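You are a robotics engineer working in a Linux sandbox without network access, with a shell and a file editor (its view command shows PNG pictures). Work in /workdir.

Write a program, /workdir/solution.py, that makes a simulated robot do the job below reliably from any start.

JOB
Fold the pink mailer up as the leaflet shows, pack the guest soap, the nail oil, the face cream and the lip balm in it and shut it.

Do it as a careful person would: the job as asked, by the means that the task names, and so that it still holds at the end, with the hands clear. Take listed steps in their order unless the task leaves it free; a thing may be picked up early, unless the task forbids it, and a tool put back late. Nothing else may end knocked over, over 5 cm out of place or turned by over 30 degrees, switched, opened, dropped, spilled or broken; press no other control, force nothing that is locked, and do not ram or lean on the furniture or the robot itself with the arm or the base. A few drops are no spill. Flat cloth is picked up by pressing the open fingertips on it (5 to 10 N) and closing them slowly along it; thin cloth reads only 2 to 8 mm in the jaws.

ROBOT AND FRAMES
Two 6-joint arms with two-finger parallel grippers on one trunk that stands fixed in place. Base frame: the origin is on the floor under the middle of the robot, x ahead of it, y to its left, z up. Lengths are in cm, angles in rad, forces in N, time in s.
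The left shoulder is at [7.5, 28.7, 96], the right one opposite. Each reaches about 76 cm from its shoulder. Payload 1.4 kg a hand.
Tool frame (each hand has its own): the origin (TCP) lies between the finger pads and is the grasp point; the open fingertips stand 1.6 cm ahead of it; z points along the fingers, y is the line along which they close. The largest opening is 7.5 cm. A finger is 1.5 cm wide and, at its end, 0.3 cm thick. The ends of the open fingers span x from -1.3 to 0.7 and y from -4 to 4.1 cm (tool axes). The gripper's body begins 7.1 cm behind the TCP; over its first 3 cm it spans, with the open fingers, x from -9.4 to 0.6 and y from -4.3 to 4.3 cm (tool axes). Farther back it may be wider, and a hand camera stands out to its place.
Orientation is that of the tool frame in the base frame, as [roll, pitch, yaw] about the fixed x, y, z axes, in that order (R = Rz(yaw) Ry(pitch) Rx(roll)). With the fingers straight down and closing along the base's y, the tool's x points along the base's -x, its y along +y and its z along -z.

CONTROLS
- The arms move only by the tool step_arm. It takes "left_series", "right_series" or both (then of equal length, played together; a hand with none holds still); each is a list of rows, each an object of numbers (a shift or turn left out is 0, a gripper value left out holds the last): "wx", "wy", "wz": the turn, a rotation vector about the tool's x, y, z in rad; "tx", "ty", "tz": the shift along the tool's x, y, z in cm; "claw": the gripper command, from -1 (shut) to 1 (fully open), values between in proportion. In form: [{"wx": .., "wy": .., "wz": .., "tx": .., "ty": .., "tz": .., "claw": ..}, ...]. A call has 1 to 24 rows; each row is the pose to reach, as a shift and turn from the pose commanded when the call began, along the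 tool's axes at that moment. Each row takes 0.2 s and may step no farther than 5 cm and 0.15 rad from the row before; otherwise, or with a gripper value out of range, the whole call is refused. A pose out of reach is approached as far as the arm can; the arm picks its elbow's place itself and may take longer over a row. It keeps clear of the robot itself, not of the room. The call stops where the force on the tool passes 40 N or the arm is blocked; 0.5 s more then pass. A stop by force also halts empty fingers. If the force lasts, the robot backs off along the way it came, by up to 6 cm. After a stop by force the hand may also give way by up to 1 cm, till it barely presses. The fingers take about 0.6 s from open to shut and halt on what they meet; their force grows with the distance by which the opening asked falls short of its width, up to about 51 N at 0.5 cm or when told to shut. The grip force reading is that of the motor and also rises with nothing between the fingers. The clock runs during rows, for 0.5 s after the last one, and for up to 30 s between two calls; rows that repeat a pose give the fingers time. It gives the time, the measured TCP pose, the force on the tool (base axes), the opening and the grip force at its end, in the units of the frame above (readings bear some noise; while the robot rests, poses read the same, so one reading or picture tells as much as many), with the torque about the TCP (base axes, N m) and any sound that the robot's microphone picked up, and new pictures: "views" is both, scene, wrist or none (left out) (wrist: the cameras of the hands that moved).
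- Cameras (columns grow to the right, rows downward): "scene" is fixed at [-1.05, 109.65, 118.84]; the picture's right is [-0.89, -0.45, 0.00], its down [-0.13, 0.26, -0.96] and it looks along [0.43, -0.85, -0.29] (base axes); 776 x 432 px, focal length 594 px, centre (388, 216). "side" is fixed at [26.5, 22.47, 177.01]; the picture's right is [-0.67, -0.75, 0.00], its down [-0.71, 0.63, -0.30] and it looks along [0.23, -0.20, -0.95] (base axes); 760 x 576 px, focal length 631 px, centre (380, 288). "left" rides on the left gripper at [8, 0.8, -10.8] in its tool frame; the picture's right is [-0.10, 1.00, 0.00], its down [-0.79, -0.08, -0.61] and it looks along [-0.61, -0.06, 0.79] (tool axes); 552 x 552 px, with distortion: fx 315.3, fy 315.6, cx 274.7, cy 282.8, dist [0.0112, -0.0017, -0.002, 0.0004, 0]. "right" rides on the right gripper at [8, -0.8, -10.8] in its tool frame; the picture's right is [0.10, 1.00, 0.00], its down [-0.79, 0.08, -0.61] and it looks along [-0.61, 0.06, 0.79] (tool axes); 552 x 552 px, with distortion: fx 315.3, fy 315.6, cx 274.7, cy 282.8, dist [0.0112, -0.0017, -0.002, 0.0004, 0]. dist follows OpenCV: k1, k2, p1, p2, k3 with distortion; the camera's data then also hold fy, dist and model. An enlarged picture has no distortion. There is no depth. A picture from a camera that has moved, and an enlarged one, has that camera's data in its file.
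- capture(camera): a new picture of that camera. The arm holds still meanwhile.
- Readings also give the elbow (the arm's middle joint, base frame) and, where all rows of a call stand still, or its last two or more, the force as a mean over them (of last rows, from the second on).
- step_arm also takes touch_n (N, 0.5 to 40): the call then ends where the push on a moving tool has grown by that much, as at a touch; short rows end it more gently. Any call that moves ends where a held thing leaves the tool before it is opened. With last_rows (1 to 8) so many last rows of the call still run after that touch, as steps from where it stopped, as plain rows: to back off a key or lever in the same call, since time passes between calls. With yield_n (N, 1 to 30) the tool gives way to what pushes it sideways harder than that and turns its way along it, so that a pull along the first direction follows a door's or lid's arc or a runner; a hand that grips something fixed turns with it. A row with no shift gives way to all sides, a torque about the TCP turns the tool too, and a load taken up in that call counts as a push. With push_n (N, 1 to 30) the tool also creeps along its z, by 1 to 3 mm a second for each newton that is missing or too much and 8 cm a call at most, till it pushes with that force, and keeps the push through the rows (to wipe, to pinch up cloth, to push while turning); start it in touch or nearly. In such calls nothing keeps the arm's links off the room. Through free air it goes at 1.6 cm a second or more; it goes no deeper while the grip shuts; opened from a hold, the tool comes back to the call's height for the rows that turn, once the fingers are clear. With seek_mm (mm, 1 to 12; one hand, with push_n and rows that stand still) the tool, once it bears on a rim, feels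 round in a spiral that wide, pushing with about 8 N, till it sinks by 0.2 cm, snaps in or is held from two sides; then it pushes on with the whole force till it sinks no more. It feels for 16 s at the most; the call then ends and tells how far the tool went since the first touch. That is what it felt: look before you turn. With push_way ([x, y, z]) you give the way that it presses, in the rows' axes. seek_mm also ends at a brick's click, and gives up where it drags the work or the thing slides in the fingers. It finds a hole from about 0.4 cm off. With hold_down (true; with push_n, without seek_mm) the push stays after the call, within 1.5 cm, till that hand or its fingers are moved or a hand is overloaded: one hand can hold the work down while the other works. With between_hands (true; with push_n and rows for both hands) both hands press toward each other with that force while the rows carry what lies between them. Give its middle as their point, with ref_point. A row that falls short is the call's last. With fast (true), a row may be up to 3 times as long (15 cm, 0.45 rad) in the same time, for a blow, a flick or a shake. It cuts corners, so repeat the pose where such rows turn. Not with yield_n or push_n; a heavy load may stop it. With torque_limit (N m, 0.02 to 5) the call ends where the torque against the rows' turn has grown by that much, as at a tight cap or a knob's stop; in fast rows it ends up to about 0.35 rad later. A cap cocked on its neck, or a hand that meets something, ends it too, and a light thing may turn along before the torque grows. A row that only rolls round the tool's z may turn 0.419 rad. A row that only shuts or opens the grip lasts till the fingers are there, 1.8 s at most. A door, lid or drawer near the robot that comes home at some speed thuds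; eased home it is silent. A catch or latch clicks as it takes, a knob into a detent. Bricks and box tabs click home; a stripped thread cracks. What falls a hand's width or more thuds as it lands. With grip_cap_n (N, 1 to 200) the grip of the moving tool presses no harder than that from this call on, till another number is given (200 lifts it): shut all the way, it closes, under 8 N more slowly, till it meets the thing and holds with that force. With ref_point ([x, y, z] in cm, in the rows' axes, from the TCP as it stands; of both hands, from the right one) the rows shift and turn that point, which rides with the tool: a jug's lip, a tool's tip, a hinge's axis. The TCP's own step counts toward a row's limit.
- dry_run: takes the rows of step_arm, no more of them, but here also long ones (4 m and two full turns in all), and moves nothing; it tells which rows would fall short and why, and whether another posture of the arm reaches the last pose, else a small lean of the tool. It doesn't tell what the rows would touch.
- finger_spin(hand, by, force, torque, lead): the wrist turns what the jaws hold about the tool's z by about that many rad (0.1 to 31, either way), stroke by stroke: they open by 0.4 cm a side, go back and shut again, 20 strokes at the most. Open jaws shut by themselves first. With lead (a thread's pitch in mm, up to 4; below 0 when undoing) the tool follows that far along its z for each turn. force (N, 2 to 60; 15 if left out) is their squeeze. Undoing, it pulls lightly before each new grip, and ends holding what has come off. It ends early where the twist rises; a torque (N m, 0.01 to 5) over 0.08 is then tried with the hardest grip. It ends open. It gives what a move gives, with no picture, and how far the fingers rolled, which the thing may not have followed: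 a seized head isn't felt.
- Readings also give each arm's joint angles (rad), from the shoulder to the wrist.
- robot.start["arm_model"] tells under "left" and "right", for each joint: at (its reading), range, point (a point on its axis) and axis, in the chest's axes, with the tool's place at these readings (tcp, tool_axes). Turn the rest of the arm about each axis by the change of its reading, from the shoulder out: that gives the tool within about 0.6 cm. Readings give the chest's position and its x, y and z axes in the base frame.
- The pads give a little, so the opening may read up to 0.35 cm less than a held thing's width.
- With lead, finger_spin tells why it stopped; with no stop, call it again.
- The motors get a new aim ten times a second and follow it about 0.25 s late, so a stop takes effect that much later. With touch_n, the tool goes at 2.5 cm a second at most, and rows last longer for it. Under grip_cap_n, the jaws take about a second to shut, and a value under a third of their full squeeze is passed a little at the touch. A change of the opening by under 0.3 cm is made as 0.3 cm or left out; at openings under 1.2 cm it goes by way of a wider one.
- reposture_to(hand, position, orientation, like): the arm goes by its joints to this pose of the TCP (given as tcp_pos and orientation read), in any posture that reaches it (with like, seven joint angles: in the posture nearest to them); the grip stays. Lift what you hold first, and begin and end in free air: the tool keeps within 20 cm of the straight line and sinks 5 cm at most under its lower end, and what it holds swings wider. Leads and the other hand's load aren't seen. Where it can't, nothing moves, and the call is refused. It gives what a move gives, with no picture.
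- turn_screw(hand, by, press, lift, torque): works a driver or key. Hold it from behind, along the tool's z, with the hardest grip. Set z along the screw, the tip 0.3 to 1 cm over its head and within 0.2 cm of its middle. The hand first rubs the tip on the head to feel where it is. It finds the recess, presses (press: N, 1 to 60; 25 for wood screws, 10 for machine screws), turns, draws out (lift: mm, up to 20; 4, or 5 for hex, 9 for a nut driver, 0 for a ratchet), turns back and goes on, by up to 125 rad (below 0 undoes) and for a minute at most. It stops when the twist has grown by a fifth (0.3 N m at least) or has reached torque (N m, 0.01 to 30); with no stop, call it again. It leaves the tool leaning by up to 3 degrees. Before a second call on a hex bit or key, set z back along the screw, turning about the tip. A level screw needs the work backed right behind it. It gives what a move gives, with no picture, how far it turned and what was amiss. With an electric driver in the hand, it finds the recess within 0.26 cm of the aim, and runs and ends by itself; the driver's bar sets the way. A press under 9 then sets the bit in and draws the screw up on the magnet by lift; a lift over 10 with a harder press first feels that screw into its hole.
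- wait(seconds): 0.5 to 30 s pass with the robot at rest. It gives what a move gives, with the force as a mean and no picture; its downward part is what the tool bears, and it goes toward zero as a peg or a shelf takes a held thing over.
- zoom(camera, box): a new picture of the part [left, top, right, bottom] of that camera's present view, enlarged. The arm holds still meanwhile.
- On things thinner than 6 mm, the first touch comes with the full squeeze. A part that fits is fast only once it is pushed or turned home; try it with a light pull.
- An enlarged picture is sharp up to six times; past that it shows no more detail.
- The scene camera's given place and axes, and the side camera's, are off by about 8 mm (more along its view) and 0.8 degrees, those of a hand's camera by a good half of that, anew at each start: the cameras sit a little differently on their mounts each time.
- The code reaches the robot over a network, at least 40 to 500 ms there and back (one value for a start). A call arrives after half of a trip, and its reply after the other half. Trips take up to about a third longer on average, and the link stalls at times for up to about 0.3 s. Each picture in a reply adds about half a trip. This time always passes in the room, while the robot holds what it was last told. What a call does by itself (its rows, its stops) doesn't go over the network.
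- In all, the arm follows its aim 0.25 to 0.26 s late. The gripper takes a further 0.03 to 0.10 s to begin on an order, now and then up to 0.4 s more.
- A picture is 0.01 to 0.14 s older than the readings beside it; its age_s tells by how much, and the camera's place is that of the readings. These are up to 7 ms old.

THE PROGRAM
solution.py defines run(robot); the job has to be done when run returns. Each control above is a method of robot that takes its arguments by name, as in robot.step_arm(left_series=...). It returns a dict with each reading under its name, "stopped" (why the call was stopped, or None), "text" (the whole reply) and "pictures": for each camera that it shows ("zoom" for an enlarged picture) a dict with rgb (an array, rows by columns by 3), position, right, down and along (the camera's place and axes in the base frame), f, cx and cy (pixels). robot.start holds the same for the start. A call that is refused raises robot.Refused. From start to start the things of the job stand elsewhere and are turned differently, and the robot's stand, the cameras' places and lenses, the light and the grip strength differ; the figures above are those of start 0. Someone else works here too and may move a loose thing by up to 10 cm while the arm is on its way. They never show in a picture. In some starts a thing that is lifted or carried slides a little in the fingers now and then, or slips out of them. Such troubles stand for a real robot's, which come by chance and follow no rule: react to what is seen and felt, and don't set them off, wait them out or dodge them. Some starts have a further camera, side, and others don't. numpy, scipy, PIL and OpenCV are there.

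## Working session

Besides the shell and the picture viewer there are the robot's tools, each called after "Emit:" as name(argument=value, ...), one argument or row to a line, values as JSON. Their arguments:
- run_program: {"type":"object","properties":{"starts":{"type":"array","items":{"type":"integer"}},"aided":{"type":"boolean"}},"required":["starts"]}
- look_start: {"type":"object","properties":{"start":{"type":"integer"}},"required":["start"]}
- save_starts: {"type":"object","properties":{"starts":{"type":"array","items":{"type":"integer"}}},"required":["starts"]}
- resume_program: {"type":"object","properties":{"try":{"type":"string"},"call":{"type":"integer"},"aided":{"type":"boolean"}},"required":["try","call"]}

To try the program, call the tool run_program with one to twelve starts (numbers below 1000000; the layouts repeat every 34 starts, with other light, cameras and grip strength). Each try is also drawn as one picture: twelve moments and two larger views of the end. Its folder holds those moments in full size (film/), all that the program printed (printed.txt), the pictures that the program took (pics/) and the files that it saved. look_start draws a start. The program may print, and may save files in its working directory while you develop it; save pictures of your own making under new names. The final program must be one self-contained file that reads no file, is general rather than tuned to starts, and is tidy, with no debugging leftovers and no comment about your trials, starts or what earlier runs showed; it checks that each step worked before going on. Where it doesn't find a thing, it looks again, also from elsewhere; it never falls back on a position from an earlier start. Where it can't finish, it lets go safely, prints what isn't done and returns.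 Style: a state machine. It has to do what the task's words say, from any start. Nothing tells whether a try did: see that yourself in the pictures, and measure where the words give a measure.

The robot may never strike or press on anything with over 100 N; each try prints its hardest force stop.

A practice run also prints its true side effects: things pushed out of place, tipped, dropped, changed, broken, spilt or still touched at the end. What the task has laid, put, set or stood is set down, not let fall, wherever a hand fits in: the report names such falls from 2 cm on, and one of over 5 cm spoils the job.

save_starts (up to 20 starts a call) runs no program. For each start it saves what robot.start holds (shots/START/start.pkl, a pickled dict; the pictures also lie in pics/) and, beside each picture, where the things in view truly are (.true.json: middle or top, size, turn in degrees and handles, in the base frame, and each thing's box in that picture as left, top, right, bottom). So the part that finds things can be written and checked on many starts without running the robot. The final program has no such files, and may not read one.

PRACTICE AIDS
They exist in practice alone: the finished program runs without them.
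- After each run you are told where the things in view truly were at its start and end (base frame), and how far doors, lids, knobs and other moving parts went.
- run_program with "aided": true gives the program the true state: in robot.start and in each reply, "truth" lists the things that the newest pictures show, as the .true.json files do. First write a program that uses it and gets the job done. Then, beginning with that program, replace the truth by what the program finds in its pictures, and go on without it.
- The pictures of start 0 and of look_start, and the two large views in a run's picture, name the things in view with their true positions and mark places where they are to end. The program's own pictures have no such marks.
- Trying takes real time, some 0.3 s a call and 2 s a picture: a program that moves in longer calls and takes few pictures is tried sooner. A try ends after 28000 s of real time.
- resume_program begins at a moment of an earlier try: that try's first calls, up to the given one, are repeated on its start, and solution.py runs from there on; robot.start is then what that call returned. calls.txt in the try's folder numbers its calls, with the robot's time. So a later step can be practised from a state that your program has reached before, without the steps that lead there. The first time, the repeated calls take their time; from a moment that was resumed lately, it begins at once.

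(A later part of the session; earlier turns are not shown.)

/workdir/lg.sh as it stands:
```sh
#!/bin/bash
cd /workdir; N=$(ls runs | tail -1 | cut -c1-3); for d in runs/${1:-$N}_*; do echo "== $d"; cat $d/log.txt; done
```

```bash
cd /workdir && cat src/b_box.py && cat src/h_bench.py && ls pics | head -50
```

```text
# ---------------------------------------------------------------- the mailer

CARD = 0.3
HALF_DEPTH, HALF_WIDTH = 5.68, 9.33
WALLS = ('front', 'back')
YIELD = np.array([0.8, 1.1, 0])  # N cm at which each cm of a crease along u or v gives way


def _arc(u, v, radius, first, last, count):
    return [(u + radius * np.cos(a), v + radius * np.sin(a)) for a in np.linspace(first, last, count) * DEG]


def _both_halves(half):
    return half + [(u, -v) for u, v in half[::-1] if abs(v) > 1e-6]


def _make_panels():
    """For each panel of the flat blank: its parent, a point and the axis of its crease, and its outline."""
    panels = {
        'base': (None, (0, 0), (1, 0), _both_halves([(-5.68, 9.33), (5.68, 9.33)])),
        'front': ('base', (-5.68, 0), (0, 1),
                  _both_halves([(-5.68, 9.0), (-11.43, 9.0)] + _arc(-11.43, 0, 1.05, 90, 0, 4))),
        'back': ('base', (5.68, 0), (0, -1), _both_halves([(5.68, 9.0), (11.4, 9.0)])),
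        'lid': ('back', (11.4, 0), (0, -1), _both_halves([(11.4, 8.2), (22.3, 8.2)])),
        'tuck': ('lid', (22.3, 0), (0, -1), _both_halves([(22.3, 7.73)] + _arc(25.25, 5.53, 2.2, 90, 0, 5)))}
    ear = [(6.0, 9.0), (6.0, 13.75), (6.4, 14.22), (9.65, 14.22), (11.05, 11.7), (11.25, 9.0)]
    wing = [(11.65, 8.2), (12.1, 9.65), (13.0, 10.85), (14.4, 12.0), (16.25, 13.07), (19.93, 13.07), (21.65, 8.2)]
    for side, s in SIDE.items():
        for name, parent, crease, outline in (
                ('front ear', 'front', 9.0, [(-u, v) for u, v in ear]),
                ('back ear', 'back', 9.0, ear),
                ('outer', 'base', 9.33, [(-5.78, 9.33), (5.78, 9.33), (5.78, 15.15), (-5.78, 15.15)]),
                ('top', f'{side} outer', 15.15, [(-5.38, 15.15), (5.38, 15.15), (5.35, 15.85), (-5.35, 15.85)]),
                ('inner', f'{side} top', 15.85, [(-5.35, 15.85), (5.35, 15.85), (5.05, 21.37), (4.0, 21.37), (3.8, 21.7),
                                                (2.1, 21.7), (1.9, 21.37), (-1.9, 21.37), (-2.1, 21.7), (-3.8, 21.7),
                                                (-4.0, 21.37), (-5.05, 21.37)]),
                ('wing', 'lid', 8.2, wing)):
            panels[f'{side} {name}'] = (parent, (0, s * crease), (s, 0), [(u, s * v) for u, v in outline])
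    return panels


PANELS = _make_panels()
NAMES = list(PANELS)
PARENT = [NAMES.index(p[0]) if p[0] else -1 for p in PANELS.values()]
CREASE_AT = np.array([(*p[1], 0.0) for p in PANELS.values()])
CREASE_AXIS = np.array([(*p[2], 0.0) for p in PANELS.values()])
OUTLINES = [np.array([(u, v, 0.0) for u, v in p[3]]) for p in PANELS.values()]
CREASE_MOMENT = {name: np.ptp(outline[np.abs((outline - at) @ np.cross(axis, EZ)) < 0.01] @ (axis * YIELD))
                 for name, outline, at, axis in list(zip(NAMES, OUTLINES, CREASE_AT, CREASE_AXIS))[1:]}
HULLS = [ConvexHull(outline[:, :2]).equations for outline in OUTLINES]


def _ancestry():
    """[i, j] tells whether panel i moves with the crease of panel j."""
    moves = np.eye(len(NAMES), dtype=bool)
    for i in range(1, len(NAMES)):
        moves[i] |= moves[PARENT[i]]
    return moves


def _panel_chart():
    chart = np.full((1000, 1000), 255, np.uint8)
    for i, outline in enumerate(OUTLINES):
        cv2.fillPoly(chart, [np.round((outline[:, :2] + [15, 25]) * 320).astype(np.int32)], i, shift=4)
    return chart


MOVES_WITH = _ancestry()
PANEL_CHART = _panel_chart()


def panel_at(points):
    """The number of the panel at these points of the flat blank; 255 off it."""
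    cell = np.clip(np.nan_to_num((points[..., :2] + [15, 25]) * 20 + 0.5), 0, 999).astype(int)
    return PANEL_CHART[cell[..., 1], cell[..., 0]]


def _rim_samples(spacing=0.5):
    """Points along all outlines: their panel, place, outward direction, and whether they lie on a cut edge."""
    rows = []
    for i, outline in enumerate(OUTLINES):
        ends = np.roll(outline, -1, 0)
        winding = np.sign(np.cross(outline, ends)[:, 2].sum())
        for a, b in zip(outline, ends):
            count = int(np.linalg.norm(b - a) / spacing)
            outward = winding * np.cross(unit(b - a), EZ)
            rows += [(i, a + (b - a) * (k + 0.5) / count, outward) for k in range(count)]
    panel, point, outward = map(np.array, zip(*rows))
    return panel, point, outward, panel_at(point + 0.12 * outward) == 255


def _face_samples():
    points = np.array([(u, v, 0.0) for u in np.arange(-11.3, 28) for v in np.arange(-21.0, 22)])
    panel = panel_at(points)
    return np.r_[panel[panel != 255], RIM_PANEL[RIM_CUT]], np.r_[points[panel != 255], RIM_POINT[RIM_CUT]]


RIM_PANEL, RIM_POINT, RIM_OUT, RIM_CUT = _rim_samples()
FACE_PANEL, FACE_POINT = _face_samples()


class Mailer:
    """The mailer's place (x, y, yaw), its creases' angles (in degrees when indexed) and the panel that it lies on."""

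    def __init__(self, place, angles=None, lying='base'):
        self.place = np.array(place, float)
        self.lying = lying
        self.angles = np.zeros(len(NAMES)) if angles is None else np.array(angles, float)

    def __getitem__(self, name):
        return self.angles[NAMES.index(name)] / DEG

    def changed(self, angles=(), place=None, lying='base'):
        other = Mailer(self.place if place is None else place, self.angles, lying)
        for name, angle in dict(angles).items():
            other.angles[NAMES.index(name)] = angle * DEG
        return other

    @property
    def pose(self):
        return on_table(self.place)

    def frames(self):
        """For each panel, the pose that takes it from the flat blank to where it is."""
        folds = np.tile(np.eye(4), (len(NAMES), 1, 1))
        folds[:, :3, :3] = Rotation.from_rotvec(CREASE_AXIS * self.angles[:, None]).as_matrix()
        folds[:, :3, 3] = CREASE_AT - np.einsum('nij,nj->ni', folds[:, :3, :3], CREASE_AT)
        for i in range(1, len(NAMES)):
            folds[i] = folds[PARENT[i]] @ folds[i]
        return self.pose @ shift(z=CARD / 2) @ inv(folds[NAMES.index(self.lying)]) @ folds

    def frame(self, name):
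        """One panel's pose in the mailer's own frame."""
        return inv(self.pose) @ self.frames()[NAMES.index(name)]

    def points(self):
        """Points all over the card."""
        return apply(self.frames()[FACE_PANEL], FACE_POINT[:, None])[:, 0]

    def distance(self, points, panels=NAMES):
        """How far points are from the card."""
        flat = np.ascontiguousarray(points.reshape(-1, 3).T, np.float32)
        nearest = np.full(flat.shape[1], np.inf, np.float32)
        for name, back, hull in zip(NAMES, inv(self.frames()), HULLS):
            if name in panels:
                planes = np.r_[back[2:3], hull @ back[[0, 1, 3]]].astype(np.float32)
                beyond = planes[:, :3] @ flat + planes[:, 3:]
                nearest = np.minimum(nearest, beyond[0]**2 + np.maximum(beyond[1:].max(0), 0)**2)
        return np.sqrt(nearest).reshape(points.shape[:-1]) - CARD / 2

    def by_crease(self, name, along, radius, angle=None, behind=0.0):
        """A point of the mailer's frame on a panel folded to an angle, or so far behind its outer face."""
        i = NAMES.index(name)
        shape = self if angle is None else self.changed({name: angle})
        flat = CREASE_AT[i] + np.multiply.outer(along, np.abs(CREASE_AXIS[i])) + radius * np.cross(EZ, CREASE_AXIS[i])
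        return apply(inv(self.pose) @ shape.frames()[i], np.atleast_2d(flat - (behind + CARD / 2) * EZ))


# ---------------------------------------------------------------- working on the mailer

PARKED = {'left': np.array([-0.7, -0.25, 1.7, 1.3, np.pi / 2, 0]), 'right': np.array([-0.2, -0.25, 1.7, 1.3, np.pi / 2, 0])}


class Bench:
    """Carries out strokes on the mailer and keeps track of it."""

    def __init__(self, rig):
        self.rig = rig
        self.mailer = None
        self.holder, self.holding, self.held = None, None, []

    def rows(self, hand, poses, openings, forces):
        q = self.rig.arms[hand].model.joints(poses)
        q = q + yielding(hand, q, forces)
        return np.c_[q, np.broadcast_to(openings, len(q))]

    def follow(self, hand, poses, openings, forces=np.zeros((1, 3))):
        """Moves a hand along poses at which it pushes with these forces; a hand that holds the card braces against them."""
        paths = {hand: self.rows(hand, poses, openings, forces)}
        if self.holder == OTHER[hand] and np.abs(forces).max() > 0:
            pose, opening, force = (part[-1:] for part in self.held[-1])
            paths[self.holder] = self.rows(self.holder, pose, opening, force - 0.7 * sliding(forces))
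        self.rig.play(paths)

    def park(self, hand):
        if self.holder == hand:
            self.let_go()
        if np.abs(self.rig.arms[hand].aim - PARKED[hand]).max() > 0.01:
            self.rig.travel(hand, PARKED[hand], mailer=self.mailer)

    def approach(self, hand, poses, openings, park=True):
        """Brings a hand to the first of these poses, with the other hand out of the way of them all."""
        arm, other = self.rig.arms[hand], self.rig.arms[OTHER[hand]]
        q = arm.model.joints(poses)
        if park and self.holder is None and gap_between(arm_balls(arm.model, q, openings), other.balls()).min() < 6:
            self.park(other.hand)
        self.rig.travel(hand, q[0], np.ravel(openings)[0], self.mailer)

    def reach(self, stroke, hand, way):
        self.approach(hand, self.mailer.pose @ np.array([key.pose[way] for key in stroke.keys]),
                      np.array([key.opening[way] for key in stroke.keys]))

    def placed(self, legs):
        """The poses, openings and forces of legs of a stroke, in the robot's frame."""
        poses, openings, forces = map(np.concatenate, zip(*legs))
        return self.mailer.pose @ poses, openings, forces @ self.mailer.pose[:3, :3].T

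    def hold(self, upto):
        """The holding hand goes on to this key of its stroke."""
        stroke, way = self.holding
        legs = [stroke.leg(way, k) for k in range(len(self.held) + 1, upto % len(stroke.keys) + 1)]
        self.held.extend(self.placed([leg]) for leg in legs)
        self.follow(self.holder, *self.placed(legs))

    def let_go(self):
        hand, legs, self.holder, self.held = self.holder, self.held, None, []
        if legs:
            self.follow(hand, *(np.concatenate(part)[-2::-1] for part in zip(*legs)))

    def back_off(self, hand):
        """Takes a hand out of the mailer, along its fingers, from wherever a move has ended."""
        arm = self.rig.arms[hand]
        opening = min(arm.jaws + 2, WIDE) if arm.jaws < 1.5 else arm.jaws
        rows = self.rows(hand, arm.pose @ shift(z=-np.r_[0, 0, 0, 0:8]), opening, 0 * EZ)
        rows = rows[np.logical_and.accumulate(joint_room(rows[:, :6]) > 0)]
        if len(rows):
            with contextlib.suppress(Trouble):
                self.rig.play({hand: rows})

    def make(self, stroke, plan):
        self.let_go()
        if plan.hold is not None:
            self.reach(plan.hold[0], OTHER[plan.hand], plan.hold[1])
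            self.holder, self.holding = OTHER[plan.hand], plan.hold
            self.hold(stroke.keys[0].held)
        else:
            self.park(OTHER[plan.hand])
        self.reach(stroke, plan.hand, plan.way)
        try:
            self.play(stroke, plan.hand, plan.way)
        except Trouble:
            self.back_off(plan.hand)
            self.let_go()
            raise

    def play(self, stroke, hand, way):
        """Goes through a stroke's keys; at steered ones, the hand is led on by as much as it lags."""
        legs, lead, last_lead = [], np.zeros(3), np.zeros(3)
        for k, key in list(enumerate(stroke.keys))[1:]:
            legs.append(stroke.leg(way, k))
            last = key is stroke.keys[-1]
            held = key.held if last else stroke.keys[k + 1].held
            if last or held != key.held or key.dwell or key.steered:
                poses, openings, forces = self.placed(legs)
                lead = lead * key.steered
                leads = np.linspace(last_lead, lead, len(legs[0][0]) + 1)[np.minimum(np.arange(len(poses)) + 1, len(legs[0][0]))]
                self.follow(hand, shift(*leads.T) @ poses, openings, forces)
                self.mailer, legs, last_lead = key.shape.changed(place=self.mailer.place, lying=key.shape.lying), [], lead
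            if key.dwell or key.steered:
                lag = self.lag(hand, poses[-1], forces[-1])
                lead = capped(lead + 0.7 * lag * key.steered, 2.0)
                if key.dwell > 3 and lag @ unit(forces[-1]) > 0.2:
                    last_lead = lead = last_lead + min(lag @ unit(forces[-1]), 1.2) * unit(forces[-1])
                    self.follow(hand, shift(*lead) @ poses[-1:], openings[-1:], forces[-1:])
                if key.dwell >= 1:
                    self.rig.wait(key.dwell - 0.5)
            if held and held != key.held:
                self.hold(held)
            elif held != key.held:
                self.park(OTHER[hand])

    def lag(self, hand, pose, force):
        """How far a hand is short of a pose; it must have met the card about there."""
        lag = tip_of(pose) - tip_of(self.rig.arms[hand].loaded_pose(force))
        if np.linalg.norm(lag) > 2.5 or lag @ unit(force) < -1.6:
            raise Trouble(f'the {hand} hand has lost the card')
        return lag

    def slide_paths(self, goal):
        """Series of places over which the mailer gets to a goal without meeting anything."""
        room, start = self.rig.room, self.mailer.place
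        allowed = room.conflicts(self.mailer, start)
        for attempt in range(200):
            stops = start + np.r_[0, np.sort(self.rig.random.random(2)), 1][:, None] * (goal - start)
            stops[1:3] += self.rig.random.normal([-5, 3, 0], [4, 6, 0.1], (2, 3)) * min(attempt / 30, 1)
            size = np.linalg.norm(np.diff(stops, axis=0) * [1, 1, 20], axis=1)
            path = subdivided(stops, np.ceil(size / 1.5))
            if (room.conflicts(self.mailer, path) <= (allowed + 2) * (np.arange(len(path)) < 3)).all():
                yield path

    def slides(self, goals):
        """Paths to the goals, best first, and then paths that go only part of the way."""
        for share, goal in itertools.product((1.0, 0.55, 0.3), goals[:6]):
            for path in itertools.islice(self.slide_paths(goal), 3):
                yield np.r_[[self.mailer.place], path[:int(np.ceil(share * len(path)))]]

    def carry(self, goals):
        """Takes the mailer by its front wall toward one of the goals."""
        self.let_go()
        stroke = taking_front(self.mailer, self.rig.random).leave()
        planner = Planner(self.rig, stroke)
        for path in self.slides(goals):
            places, clear, grips = shift(z=0.3) @ on_table(path), planner.poses[:, :1], planner.poses[:, 2:3]
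            poses = np.concatenate([places[0] @ clear, places[::3] @ grips, places[-1] @ clear], 1)
            choices = []
            for hand, arm in self.rig.arms.items():
                q = arm.model.joints(poses)
                gaps = planner.room_gaps(arm_balls(arm.model, q, 3.5)).min(1)
                scores = worth([ease(q).min(1) / 0.2, gaps / 1.5, 1.5 - np.abs(np.diff(q, axis=1)).max((1, 2))]) + planner.merits
                choices.append((scores.max(), hand, scores.argmax()))
            score, hand, row = max(choices)
            if np.isfinite(score):
                way, leaving, stroke.keys = planner.ways[row], stroke.keys[2:], stroke.keys[:3]
                self.park(OTHER[hand])
                self.approach(hand, poses[row], 3.5)
                self.play(stroke, hand, way)
                self.follow(hand, places @ grips[row], 0.0)
                self.mailer, stroke.keys = self.mailer.changed(place=path[-1]), leaving
                self.play(stroke, hand, way)
                return True
        return False

    def _draggers(self, hand, path, count=300):
        """Ways for shut fingertips to ride on the flat blank along a path: their scores, points, poses and balls."""
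        rig, model = self.rig, self.rig.arms[hand].model
        points = rig.random.permutation(FACE_POINT[cdist(FACE_POINT, RIM_POINT[RIM_CUT]).min(1) > 2])[:count] + CARD * EZ
        points = points[self.mailer.distance(apply(self.mailer.pose, points)) < 0.3]
        tips = np.swapaxes(apply(on_table(path), points), 0, 1)
        bearing = np.arctan2(tips[..., 1] - 30 * SIDE[hand], tips[..., 0] - 6) / DEG
        pitch = rig.random.uniform(-25, 5, (len(points), 1)) - np.clip(np.hypot(tips[..., 1] - 30 * SIDE[hand], tips[..., 0] - 6).max(1, keepdims=True) - 44, 0, 8)
        poses = hand_pose(tips.reshape(-1, 3), bearing.ravel(), 0, np.broadcast_to(pitch, bearing.shape).ravel()).reshape(*bearing.shape, 4, 4)
        q = model.joints(poses)
        balls = arm_balls(model, q, 0.0)
        card = self.mailer.distance(apply(self.mailer.pose @ inv(on_table(path)), balls)) - BALL_RADII
        room = np.minimum(np.where(BEHIND_TIP < 6, 9, np.minimum(card, rig.room.gaps(balls))).min(-1), body_gap(balls)).min(1)
        scores = worth([ease(q, 0.7).min(1) / 0.2, room / 1.5, (rig.room.depth[grid_cells(tips)].min(1) - 1.5) / 2])
        return [part[np.isfinite(scores)][:60] for part in (scores, points, poses, balls)]

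    def drag(self, goals):
        """Both hands press lightly on the flat blank and slide it toward one of the goals."""
        self.let_go()
        for path in self.slides(goals):
            left, right = (self._draggers(hand, path) for hand in SIDE)
            scores = left[0][:, None] + right[0] + worth([(cdist(left[1], right[1]) - 12) / 12])
            for i, j in np.transpose(np.unravel_index(np.argsort(-scores, None), scores.shape))[:300]:
                if np.isfinite(scores[i, j]) and all(gap_between(a, b) > 3 for a, b in zip(left[3][i], right[3][j])):
                    self._slide({'left': left[2][i], 'right': right[2][j]})
                    self.mailer = self.mailer.changed(place=path[-1])
                    return True
        return False

    def _slide(self, tracks):
        paths = {}
        for hand, track in tracks.items():
            self.approach(hand, shift(z=3) @ track[:1], 0.0, park=hand == 'left')
            pull = 3.3 * unit(np.gradient(track[:, :3, 3], axis=0)) - 5 * EZ
            landing = shift(z=[2, 1.2, 0.6, 0.2, 0, 0, 0])
            pressing = np.outer([0, 0, 0, 0, 0, 2.5, 5], -EZ)
            q = self.rig.arms[hand].model.joints(np.r_[landing @ track[0], track, landing[::-1] @ track[-1], [shift(z=3.5) @ track[-1]]])
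            paths[hand] = np.c_[q + yielding(hand, q, np.r_[pressing, pull, pressing[::-1], [0 * EZ]]), np.zeros(len(q))]
        self.rig.play(paths)

    def perform(self, design, *details):
        """Makes a stroke, after moving the mailer if the hands cannot work well where it is."""
        for least in (-0.9, -1.2, -1.6, -np.inf, -np.inf):
            stroke = design(self.mailer, self.rig.random, *details)
            planner = Planner(self.rig, stroke)
            plan = planner.plan(self.mailer.place)
            if plan is None or plan.score < least:
                goals = [other.place for other in planner.other_places() if plan is None or other.score > plan.score + 0.4]
                if goals and (self.mailer['front'] > 45 and self.carry(goals) or self.drag(goals)):
                    self.look()
                    continue
            if plan is not None:
                return self.make(stroke, plan)
        raise Trouble('the hands cannot get at the mailer')
grip.png
grip2.png
leaf.png
rect.png
sheet.png
sides_a.png
sides_b.png
```

View /workdir/pics/sheet.png

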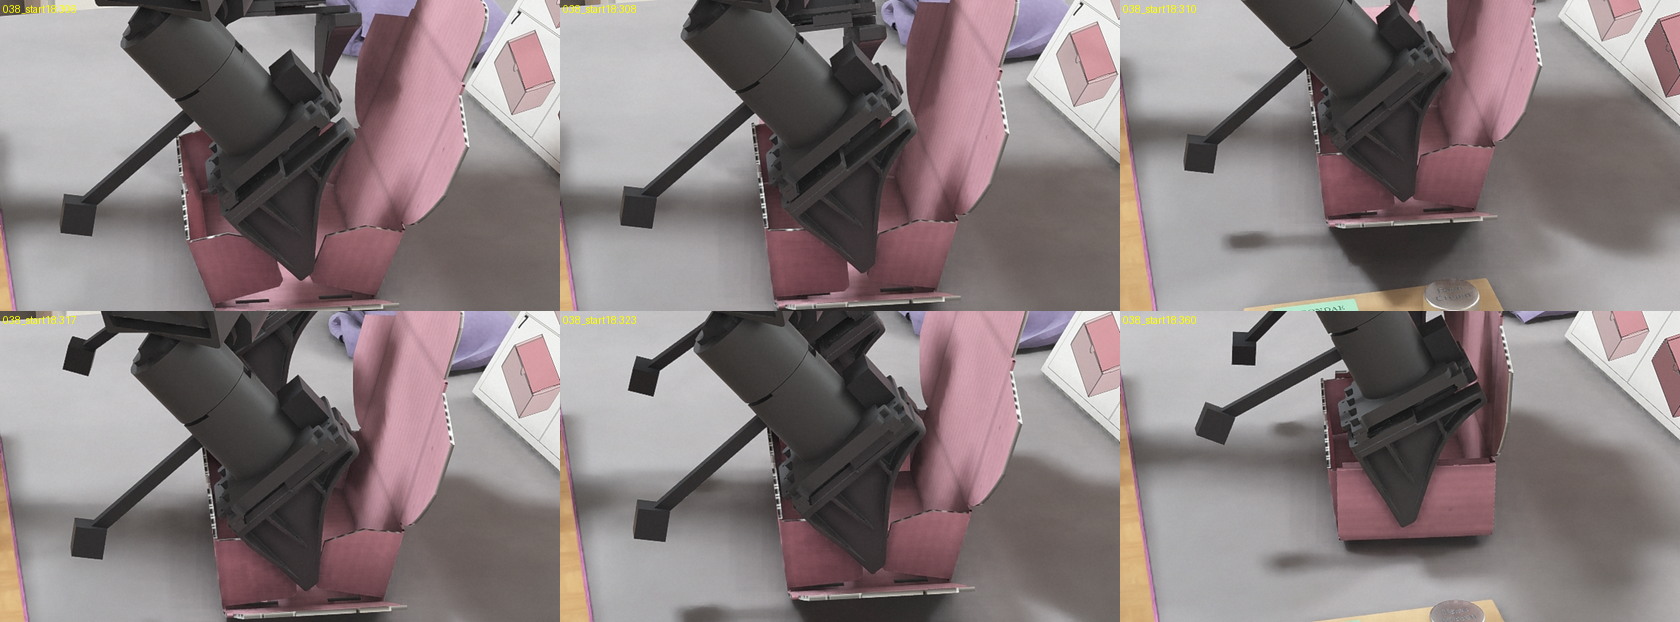

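View /workdir/pics/leaf.png

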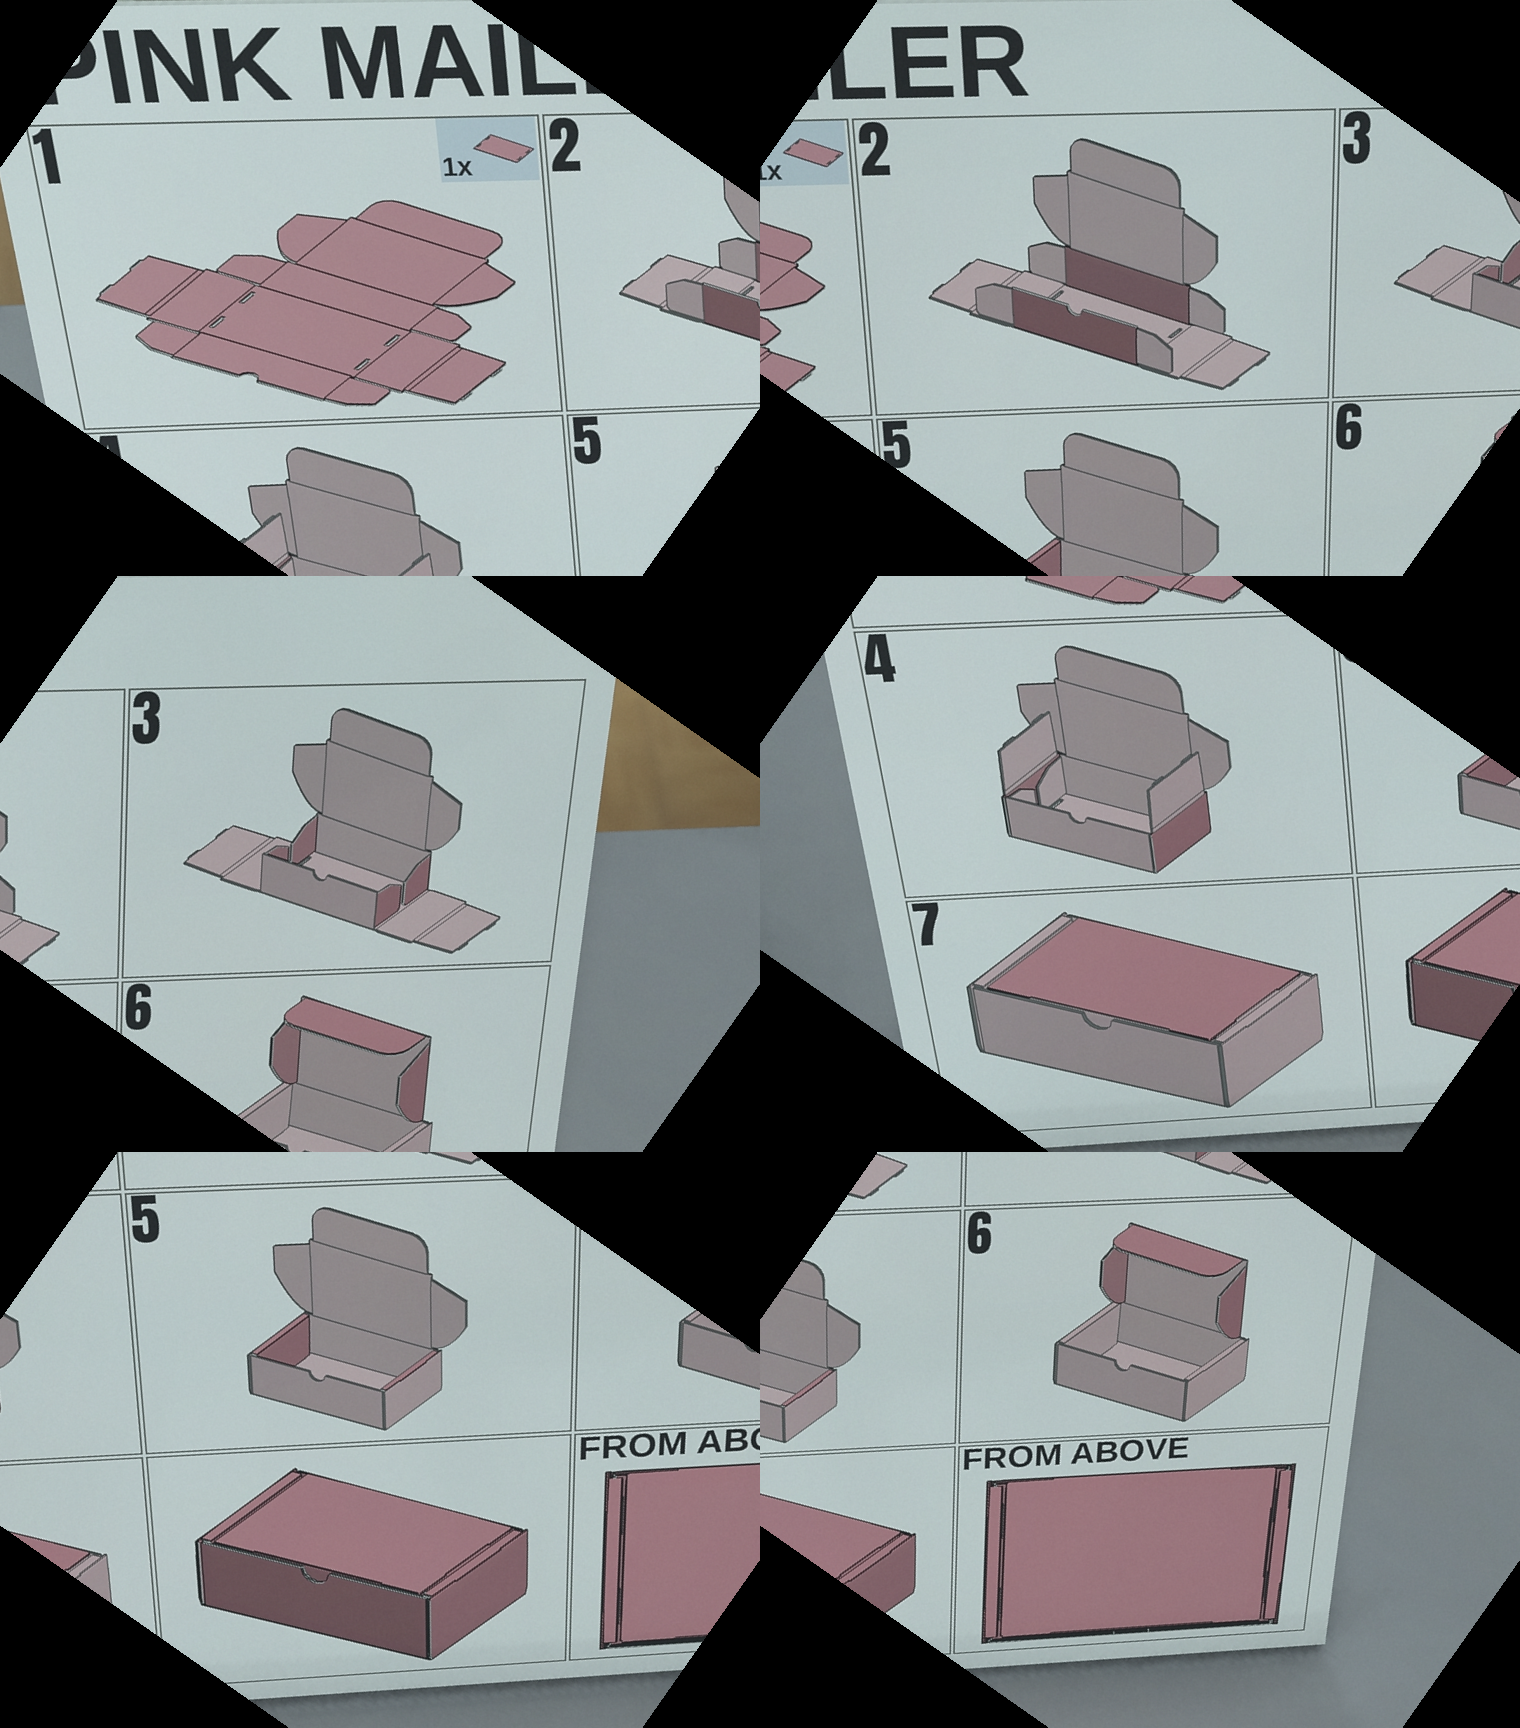

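```bash
cd /workdir && cat dev/x.py dev/f5.py dev/f7.py && ./lg.sh 038 | grep -v 'track\|CHECK\|  fit' | cut -c1-220 | tail -70
```

```text
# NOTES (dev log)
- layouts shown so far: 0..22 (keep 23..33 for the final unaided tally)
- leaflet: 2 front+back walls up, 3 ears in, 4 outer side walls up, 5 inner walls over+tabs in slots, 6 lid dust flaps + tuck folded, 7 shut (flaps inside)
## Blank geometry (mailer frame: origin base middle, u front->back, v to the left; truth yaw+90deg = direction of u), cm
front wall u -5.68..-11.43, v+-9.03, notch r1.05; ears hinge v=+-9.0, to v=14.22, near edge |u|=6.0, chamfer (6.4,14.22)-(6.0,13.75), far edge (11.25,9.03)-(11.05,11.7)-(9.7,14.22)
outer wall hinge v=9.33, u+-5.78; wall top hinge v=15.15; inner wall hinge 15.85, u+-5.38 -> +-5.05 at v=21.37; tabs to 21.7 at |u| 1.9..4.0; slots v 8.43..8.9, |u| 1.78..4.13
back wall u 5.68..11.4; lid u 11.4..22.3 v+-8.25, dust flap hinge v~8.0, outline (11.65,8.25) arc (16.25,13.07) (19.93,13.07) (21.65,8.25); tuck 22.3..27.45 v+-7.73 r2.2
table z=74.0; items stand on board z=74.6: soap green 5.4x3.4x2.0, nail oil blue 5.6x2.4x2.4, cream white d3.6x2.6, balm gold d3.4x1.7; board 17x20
./mk.sh dev/eN.py builds an experiment (dev/head,kin,devc); dev/cam.py project/rectify

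import traceback, time, base64, zlib
def calibrate(rig, cal, hand, count):
    arm=rig.arms[hand]; views=[]
    target=apply(on_table(cal.places[-1]),np.array([[5.,0,0]]))[0]
    for far in (32,38,45,55,70):
        q=rig.viewpoints(hand,target,(far-10,far))
        if len(q)>200: break
    chosen=[arm.aim]
    for k in range(count):
        d=np.linalg.norm((q[:,None]-np.array(chosen))*[1,1,1,1,1,.6],axis=2).min(1); chosen.append(q[d.argmax()])
    chosen=chosen[1:]
    while chosen:
        g=chosen.pop(int(np.argmin([np.abs(c-arm.aim).max() for c in chosen])))
        rig.travel(hand,g,WIDE,margin=3); arm.lags.append((arm.told-arm.q)*arm.way)
        v=rig.view(hand); ok=cal.add(v); views.append(v)
        log(' ',hand,ok,round(cal.misfit),pp(cal.places[-1]),'track',(arm.pose-arm.aimed_pose)[:3,3])
    return views
def full_truth(b): return zoom(b.rig.robot,'scene',b.mailer.pose[:3,3]+[0,0,5],60).get('truth') or []
def tip_force(a):
    M=np.array([yielding(a.hand,a.q,e) for e in np.eye(3)]).T; w=1/np.array([.3,.6,.5,.4,.4,.4])
    return np.linalg.lstsq(np.r_[M*w[:,None],.0005*np.eye(3)],np.r_[(a.aim-a.q)*w,0,0,0],rcond=None)[0]
def checkpoint(b,tag):
    d=dict(arms={h:{k:(v if k not in('model','balance') else v.__dict__) for k,v in a.__dict__.items()} for h,a in b.rig.arms.items()},room={k:v.astype(np.float16) if k!='free' else v for k,v in b.rig.room.__dict__.items() if k!='near'},mailer=b.mailer.__dict__,holder=b.holder,held=b.held,off=b.off,side=b.side)
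    open(f'ck{b.rig.robot.n:03d}.txt','w').write(base64.b85encode(zlib.compress(pickle.dumps(d))).decode()); log('CHECKPOINT',b.rig.robot.n,tag)
def restore(robot,txt):
    d=min((pickle.loads(zlib.decompress(base64.b85decode(t))) for t in txt[:1 if Spy.twin else 99]),key=lambda d:sum(np.abs(x['q']-np.delete(robot.start[h+'_joint angles'],2)).sum() for h,x in d['arms'].items())); rig=Rig.__new__(Rig); rig.robot=Spy(robot); rig.random=np.random.default_rng(1); rig.reply=robot.start; rig.arms={}; rig.carrying=False
    for h,x in d['arms'].items():
        a=rig.arms[h]=Arm.__new__(Arm); a.__dict__.update(x); a.model=ArmModel(h,None); a.model.__dict__.update(x['model']); a.balance=WhiteBalance(); a.balance.__dict__.update(x['balance']); a.read(robot.start)
    rig.room=Room(); rig.room.__dict__.update(d['room']); rig.room.set_heights(np.where(rig.room.depth<0,-5,rig.room.heights))
    b=DevBench(rig); b.mailer=Mailer(d['mailer']['place'],d['mailer']['angles']); b.holder=d['holder']; b.held=d['held'] if b.holder else []; b.off=d['off']; b.side=d['side']; return b
class DevBench(Bench):
    def make(b,st,p):
        log(plan_text(st,p),'call',b.rig.robot.n); Bench.make(b,st,p)
    def follow(b,hand,poses,openings,forces=np.zeros((1,3))):
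        Bench.follow(b,hand,poses,openings,forces)
        if not getattr(b,'watch',1): return
        r=b.rig.robot; rep=b.rig.reply; tip=(poses[-1]@[0,0,TIP,1])[:3]; T=zoom(r,'scene',(tip+b.mailer.pose[:3,3]+[0,0,4])/2,44)['truth']; z=[t['centre'][2]-74 for t in T if t['name']=='pink mailer']
        log('     ',r.n,hand[0],pp(true_place(T)),brief(true_angles(T)),'err',np.round(((b.rig.arms[hand].pose@[0,0,TIP,1])[:3]-tip)@b.mailer.pose[:3,:3],1),'F',np.round(tip_force(b.rig.arms[hand])@b.mailer.pose[:3,:3],1),'jaw',round(rep[hand+'_opening'],2),*[l for l in rep['text'].split('\n') if 'sound' in l.lower() or 'click' in l.lower()])
    def let_go(b):
        b.watch=0; Bench.let_go(b); b.watch=1
    def hold(b,*a):
        b.watch=len(b.holding[0].keys)>3; Bench.hold(b,*a); b.watch=1
    def look(b,tag='',n=2):
        rig=b.rig; T=full_truth(b); p=true_place(T); A=true_angles(T)
        if p is not None: P=b.off@on_table(p); p=np.array([*P[:2,3],np.arctan2(P[1,0],P[0,0])])
        b.mailer=m=b.mailer.changed(A,p); hand='right' if b.holder=='left' else 'left'; arm=rig.arms[hand]; views=[]; t=apply(m.pose,np.array([[2.,0,4]]))[0]
        for far in (36,45,60):
            q=rig.viewpoints(hand,t,(far-10,far),m)
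            if len(q)>30: break
        for k in range(n):
            q=rig.random.permutation(q); rig.travel(hand,q[np.argmin(np.abs(q[:6]-arm.aim).max(1))],WIDE,m); views.append(rig.view(hand)); pickle.dump(m.__dict__,open(f'true{rig.robot.n:03d}.pkl','wb'))
        f,sd=refine(m,views,np.r_[.5,.5,2*DEG,[3*DEG]*17],(5,3,3,2))
        log(f'{rig.robot.t:.0f}s',tag,'true',pp(p),brief(A),'| est',brief({k:f[k] for k in NAMES if k not in A}),'\n     fit',pp(f.place-m.place),brief({k:f[k]-m[k] for k in A}))
        b.mailer=m.changed({k:f[k] for k in NAMES[1:] if k not in A},f.place); checkpoint(b,tag)
def setup(robot):
    robot=Spy(robot); rig=Rig(robot); cal=Calibration({h:a.model for h,a in rig.arms.items()}); p0=true_place(robot.truth)
    views=[rig.view(h,robot.start['pictures'][h]) for h in SIDE]; cal.add(views[0])
    rig.travel('right',PARKED['right']); views+=calibrate(rig,cal,'left',7)
    for t in ((55,-15),(66,18),(48,52),(30,22)):
        t=np.array([*t,TABLE]); q=rig.viewpoints('left',t,(35,60)); c=rig.arms['left'].model.camera(q)[:,:3,3]
        rig.travel('left',q[np.argmax(unit(c-t)[:,2]+c[:,2]/100-.1*np.abs(q-rig.arms['left'].aim).max(1))],margin=3); views.append(rig.view('left')); cal.add(views[-1])
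    rig.travel('left',PARKED['left']); views+=calibrate(rig,cal,'right',8)
    for v in views: v.pose=rig.arms[v.hand].model.camera(v.q,v.way)
    b=DevBench(rig); b.mailer=Mailer(cal.places[-1]); rig.room.survey(views,b.mailer); b.off=b.mailer.pose@inv(on_table(p0)); b.side='side' in robot.start['pictures']
    log('true',pp(p0),'est',pp(b.mailer.place),'edge',-rig.room.depth[0,70]); checkpoint(b,'calibrated'); return b
def run(robot):
    try: main(robot)
    except Exception: log(traceback.format_exc()); print(traceback.format_exc()[-300:])
def stepwise(design,first):
    def d(*a):
        st=design(*a)
        for k in st.keys[first:-1]: k.dwell=k.dwell or .1
        return st
    d.__name__=design.__name__; return d
roll=stepwise(rolling_side,-9)
def next_step(m,done):
    ears=[s+e for s in SIDE for e in (' front ear',' back ear')]
    if max(m[e] for e in ears)<40:
        if m['front']<20: return turning_page,
        if m['front']<74: return raising_front,150,20
        if m['back']<70: return raising_back,152,20
    for e in ears:
        if m[e]<70: return folding_ear,e,143,10
    for s in SIDE:
        if m[s+' outer']<15: return tilting,s,60
    for s in ((raising_front,96,1),(raising_back,96,1)):
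        if s not in done: return s
    for s in SIDE:
        if (roll,s) not in done: return roll,s
def main(robot):
    b=restore(robot,CK) if 'CK' in globals() else setup(robot); done=[]
    while (s:=next_step(b.mailer,done)) and done.count(s)<(5 if s[0] is turning_page else 2):
        log('--',s[0].__name__,s[1:]); done.append(s)
        try: b.perform(*s)
        except Trouble as t: log('TROUBLE',t)
        b.look(n=1)
    print(len(done),brief({n:b.mailer[n] for n in NAMES}))
def main(robot):
    b=restore(robot,CK)
    for s in SIDE:
        try: b.perform(rolling_side,s)
        except Trouble as t: log('TROUBLE',t)
        b.let_go(); b.look(n=1)
== runs/038_start18
      4 l (35.68 24.48 -8.3) front=74 back=70 lfe=85 lbe=81 lo=28 rfe=84 rbe=85 ro=29 err [ 0.   0.1 -0. ] F [-1.4 -1.6  3.5] jaw 0.23
      6 l (41.28 16.00 -6.1) front=72 back=70 lfe=85 lbe=81 lo=28 rfe=84 rbe=85 ro=29 err [-0.1  0.2  0. ] F [-0.2 -0.2  0.6] jaw 0.23
      8 l (41.24 16.00 -6.3) front=72 back=70 lfe=85 lbe=81 lo=28 rfe=84 rbe=85 ro=29 err [-0.   0.1  0. ] F [-0.3 -0.1  0.4] jaw 3.5
      10 l (41.24 16.00 -6.3) front=72 back=70 lfe=85 lbe=81 lo=28 rfe=84 rbe=85 ro=29 err [-0.1  0.1 -0.2] F [-0.2 -0.1  0.5] jaw 3.5
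662s  true (40.38 15.46 -7.0) front=72 back=70 lfe=85 lbe=81 lo=28 rfe=84 rbe=85 ro=29 | est lt=3 lw=17 
   plan left -1.58 [0.4,9.4,6.6] up[0,3,9] cam[0,9,-3] hold [0.6,-9.0,1.7] up[-6,0,8] cam[-8,0,-6] 0.0 call 15
      19 r (41.23 15.99 -6.2) front=72 back=70 lfe=85 rfe=84 rbe=85 ro=29 err [-0.   0.   0.2] F [ 0.4  0.1 -0.8] jaw 3.5
      22 l (41.23 16.00 -6.4) lfe=85 lbe=81 lo=28 rfe=84 rbe=85 ro=29 err [-0.1 -0.1  0. ] F [-0.2  0.1  0.4] jaw 7.5
      24 l (41.23 16.00 -6.4) lfe=84 lbe=80 lo=28 rfe=84 rbe=85 ro=29 err [-0.4  0.1 -0.2] F [ 0.1 -0.4 -5.4] jaw 3.5
      26 r (41.23 16.00 -6.4) lfe=84 lbe=80 lo=28 rfe=90 rbe=90 ro=29 err [-0.5 -0.4 -0.8] F [ -0.2  -0.6 -13.8] jaw 0.21
      29 l (41.23 16.00 -6.4) lfe=90 lo=90 lt=14 li=12 lw=14 rfe=90 rbe=90 ro=29 err [0.3 0.1 0.3] F [ 0.1 -1.5 -1.6] jaw 4.99
      31 l (41.23 16.00 -6.4) lfe=90 lbe=93 lo=90 lt=41 li=14 rfe=90 rbe=90 ro=29 err [ 0.5 -0.1  0.3] F [-0.7 -0.5 -1.4] jaw 4.99
      33 l (41.23 16.00 -6.4) lfe=90 lbe=96 lo=90 lt=61 li=21 rfe=90 rbe=90 ro=29 err [ 0.7 -0.2  0.4] F [-1.1  0.6 -1.8] jaw 4.99
      35 l (41.23 16.00 -6.4) lfe=89 lbe=93 lo=89 lt=64 li=47 rfe=90 rbe=90 ro=29 err [ 1.  -0.   0.6] F [-2.1  1.2 -0.9] jaw 4.99
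      37 l (41.23 16.00 -6.4) lfe=89 lbe=89 lo=88 lt=57 li=80 rfe=90 rbe=90 ro=29 err [1.1 0.1 0.7] F [-1.4  1.5 -1.4] jaw 4.99
      39 l (41.23 16.00 -6.4) lfe=89 lbe=89 lo=88 lt=53 li=92 rfe=88 rbe=88 ro=29 err [ 1.3 -0.2  1.2] F [ 1.8  2.9 -5.9] jaw 5.01
      41 l (41.23 16.00 -6.4) lfe=89 lbe=89 lo=89 lt=49 li=104 rfe=86 rbe=86 ro=29 err [ 1.6 -0.6  1.5] F [ 2.5  3.6 -7.2] jaw 2.69
      43 l (41.27 16.00 -6.4) lfe=90 lbe=90 lo=90 lt=51 li=123 rfe=85 rbe=84 ro=29 err [ 0.4 -0.2  0.6] F [ 1.6  0.6 -4.2] jaw 1.13
      46 l (41.27 16.03 -6.5) lfe=85 lbe=82 lo=51 lt=32 li=68 rfe=84 rbe=84 ro=29 err [-0.2 -0.2 -0.1] F [-0.1  0.6  0.4] jaw 3.98
721s  true (40.64 15.79 -6.8) lfe=85 lo=51 lt=32 li=68 rfe=85 rbe=86 ro=29 | est front=87 back=88 lbe=81 lw=17 
   plan right -1.64 [0.2,-9.3,5.8] up[0,-3,10] cam[0,-10,-3] hold [0.6,9.0,1.7] up[-6,0,8] cam[-8,0,-6] 0.0 call 50
      54 l (42.00 15.79 -8.1) front=82 back=79 lfe=85 lbe=73 lo=40 lt=39 li=80 lw=14 err [2.8 0.6 2.6] F [ 1.7 -1.4 -7.3] jaw 3.5
      57 r (42.00 15.73 -8.0) lfe=85 lbe=73 lo=39 lt=39 li=80 lw=14 rfe=85 rbe=86 ro=29 err [ 0.1 -0.1  0.2] F [ 0.1  0.3 -0.6] jaw 3.89
      59 r (41.93 15.73 -8.3) lfe=85 lbe=74 lo=38 lt=40 li=81 lw=14 rfe=77 rbe=81 ro=26 err [-0.1 -0.9 -0.3] F [ 0.3  1.6 -6.7] jaw 3.06
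      61 l (41.90 14.97 -8.6) lfe=85 lbe=42 lt=26 li=98 lw=14 rfe=85 rbe=88 ro=24 err [2.3 2.1 1.9] F [ -0.8  -3.4 -17.5] jaw 0.74
      64 r (42.00 14.97 -8.1) lfe=85 lbe=47 lo=6 lt=12 li=111 lw=14 rfe=92 ro=91 rt=26 ri=12 err [ 0.4 -0.5  0.1] F [-0.3  2.1 -1.2] jaw 4.99
      66 r (42.00 14.97 -8.1) lfe=85 lbe=47 lo=6 lt=12 li=112 rfe=94 rbe=97 ro=91 rt=62 ri=11 err [ 0.6 -0.7 -0.1] F [-0.7  2.  -1.7] jaw 4.99
      68 r (42.00 14.90 -8.0) lfe=85 lbe=45 lo=4 lt=12 li=112 rfe=95 rbe=95 ro=91 rt=74 ri=21 err [ 0.6 -1.2  0.1] F [-0.4  2.1 -3.2] jaw 4.99
      70 r (42.00 14.90 -8.0) lfe=85 lbe=39 lt=12 li=112 rfe=96 rbe=90 ro=90 rt=79 ri=31 err [ 0.6 -1.9  0.1] F [-0.5  1.9 -3.5] jaw 4.99
      72 r (42.00 14.90 -8.0) lfe=85 lbe=39 lt=11 li=112 rfe=95 rbe=90 ro=90 rt=79 ri=46 err [ 0.5 -1.6  0.2] F [-0.3  0.8 -3.2] jaw 4.99
      74 r (42.00 14.90 -8.0) lfe=85 lbe=39 lt=11 li=112 rfe=93 rbe=90 ro=90 rt=80 ri=64 err [ 0.4 -1.4 -0.5] F [-1.3 -0.8 -0.6] jaw 4.99
      76 r (42.00 14.90 -8.0) lfe=85 lbe=41 lt=9 li=114 rfe=89 rbe=89 ro=89 rt=81 ri=81 err [ 0.2 -2.  -0.6] F [-0.7 -0.1 -0.4] jaw 2.83
      78 r (42.07 14.87 -7.7) lfe=85 lbe=40 lt=9 li=114 rfe=90 rbe=90 ro=90 rt=69 ri=111 err [-0.1 -1.3 -0.6] F [0.  1.3 0.4] jaw 0.92
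      81 r (42.10 15.03 -7.6) lfe=85 lbe=52 lo=11 lt=6 li=118 rfe=87 rbe=87 ro=77 rt=49 ri=69 err [-0.1  0.3 -0.4] F [ 0.2 -0.7  1. ] jaw 3.98
798s  true (40.66 14.19 -4.7) lfe=85 lbe=66 lo=24 li=74 lw=14 rfe=87 rbe=87 ro=79 rt=47 ri=66 | est base=3 front=89 back=87 lid=-4 lt=32 
```

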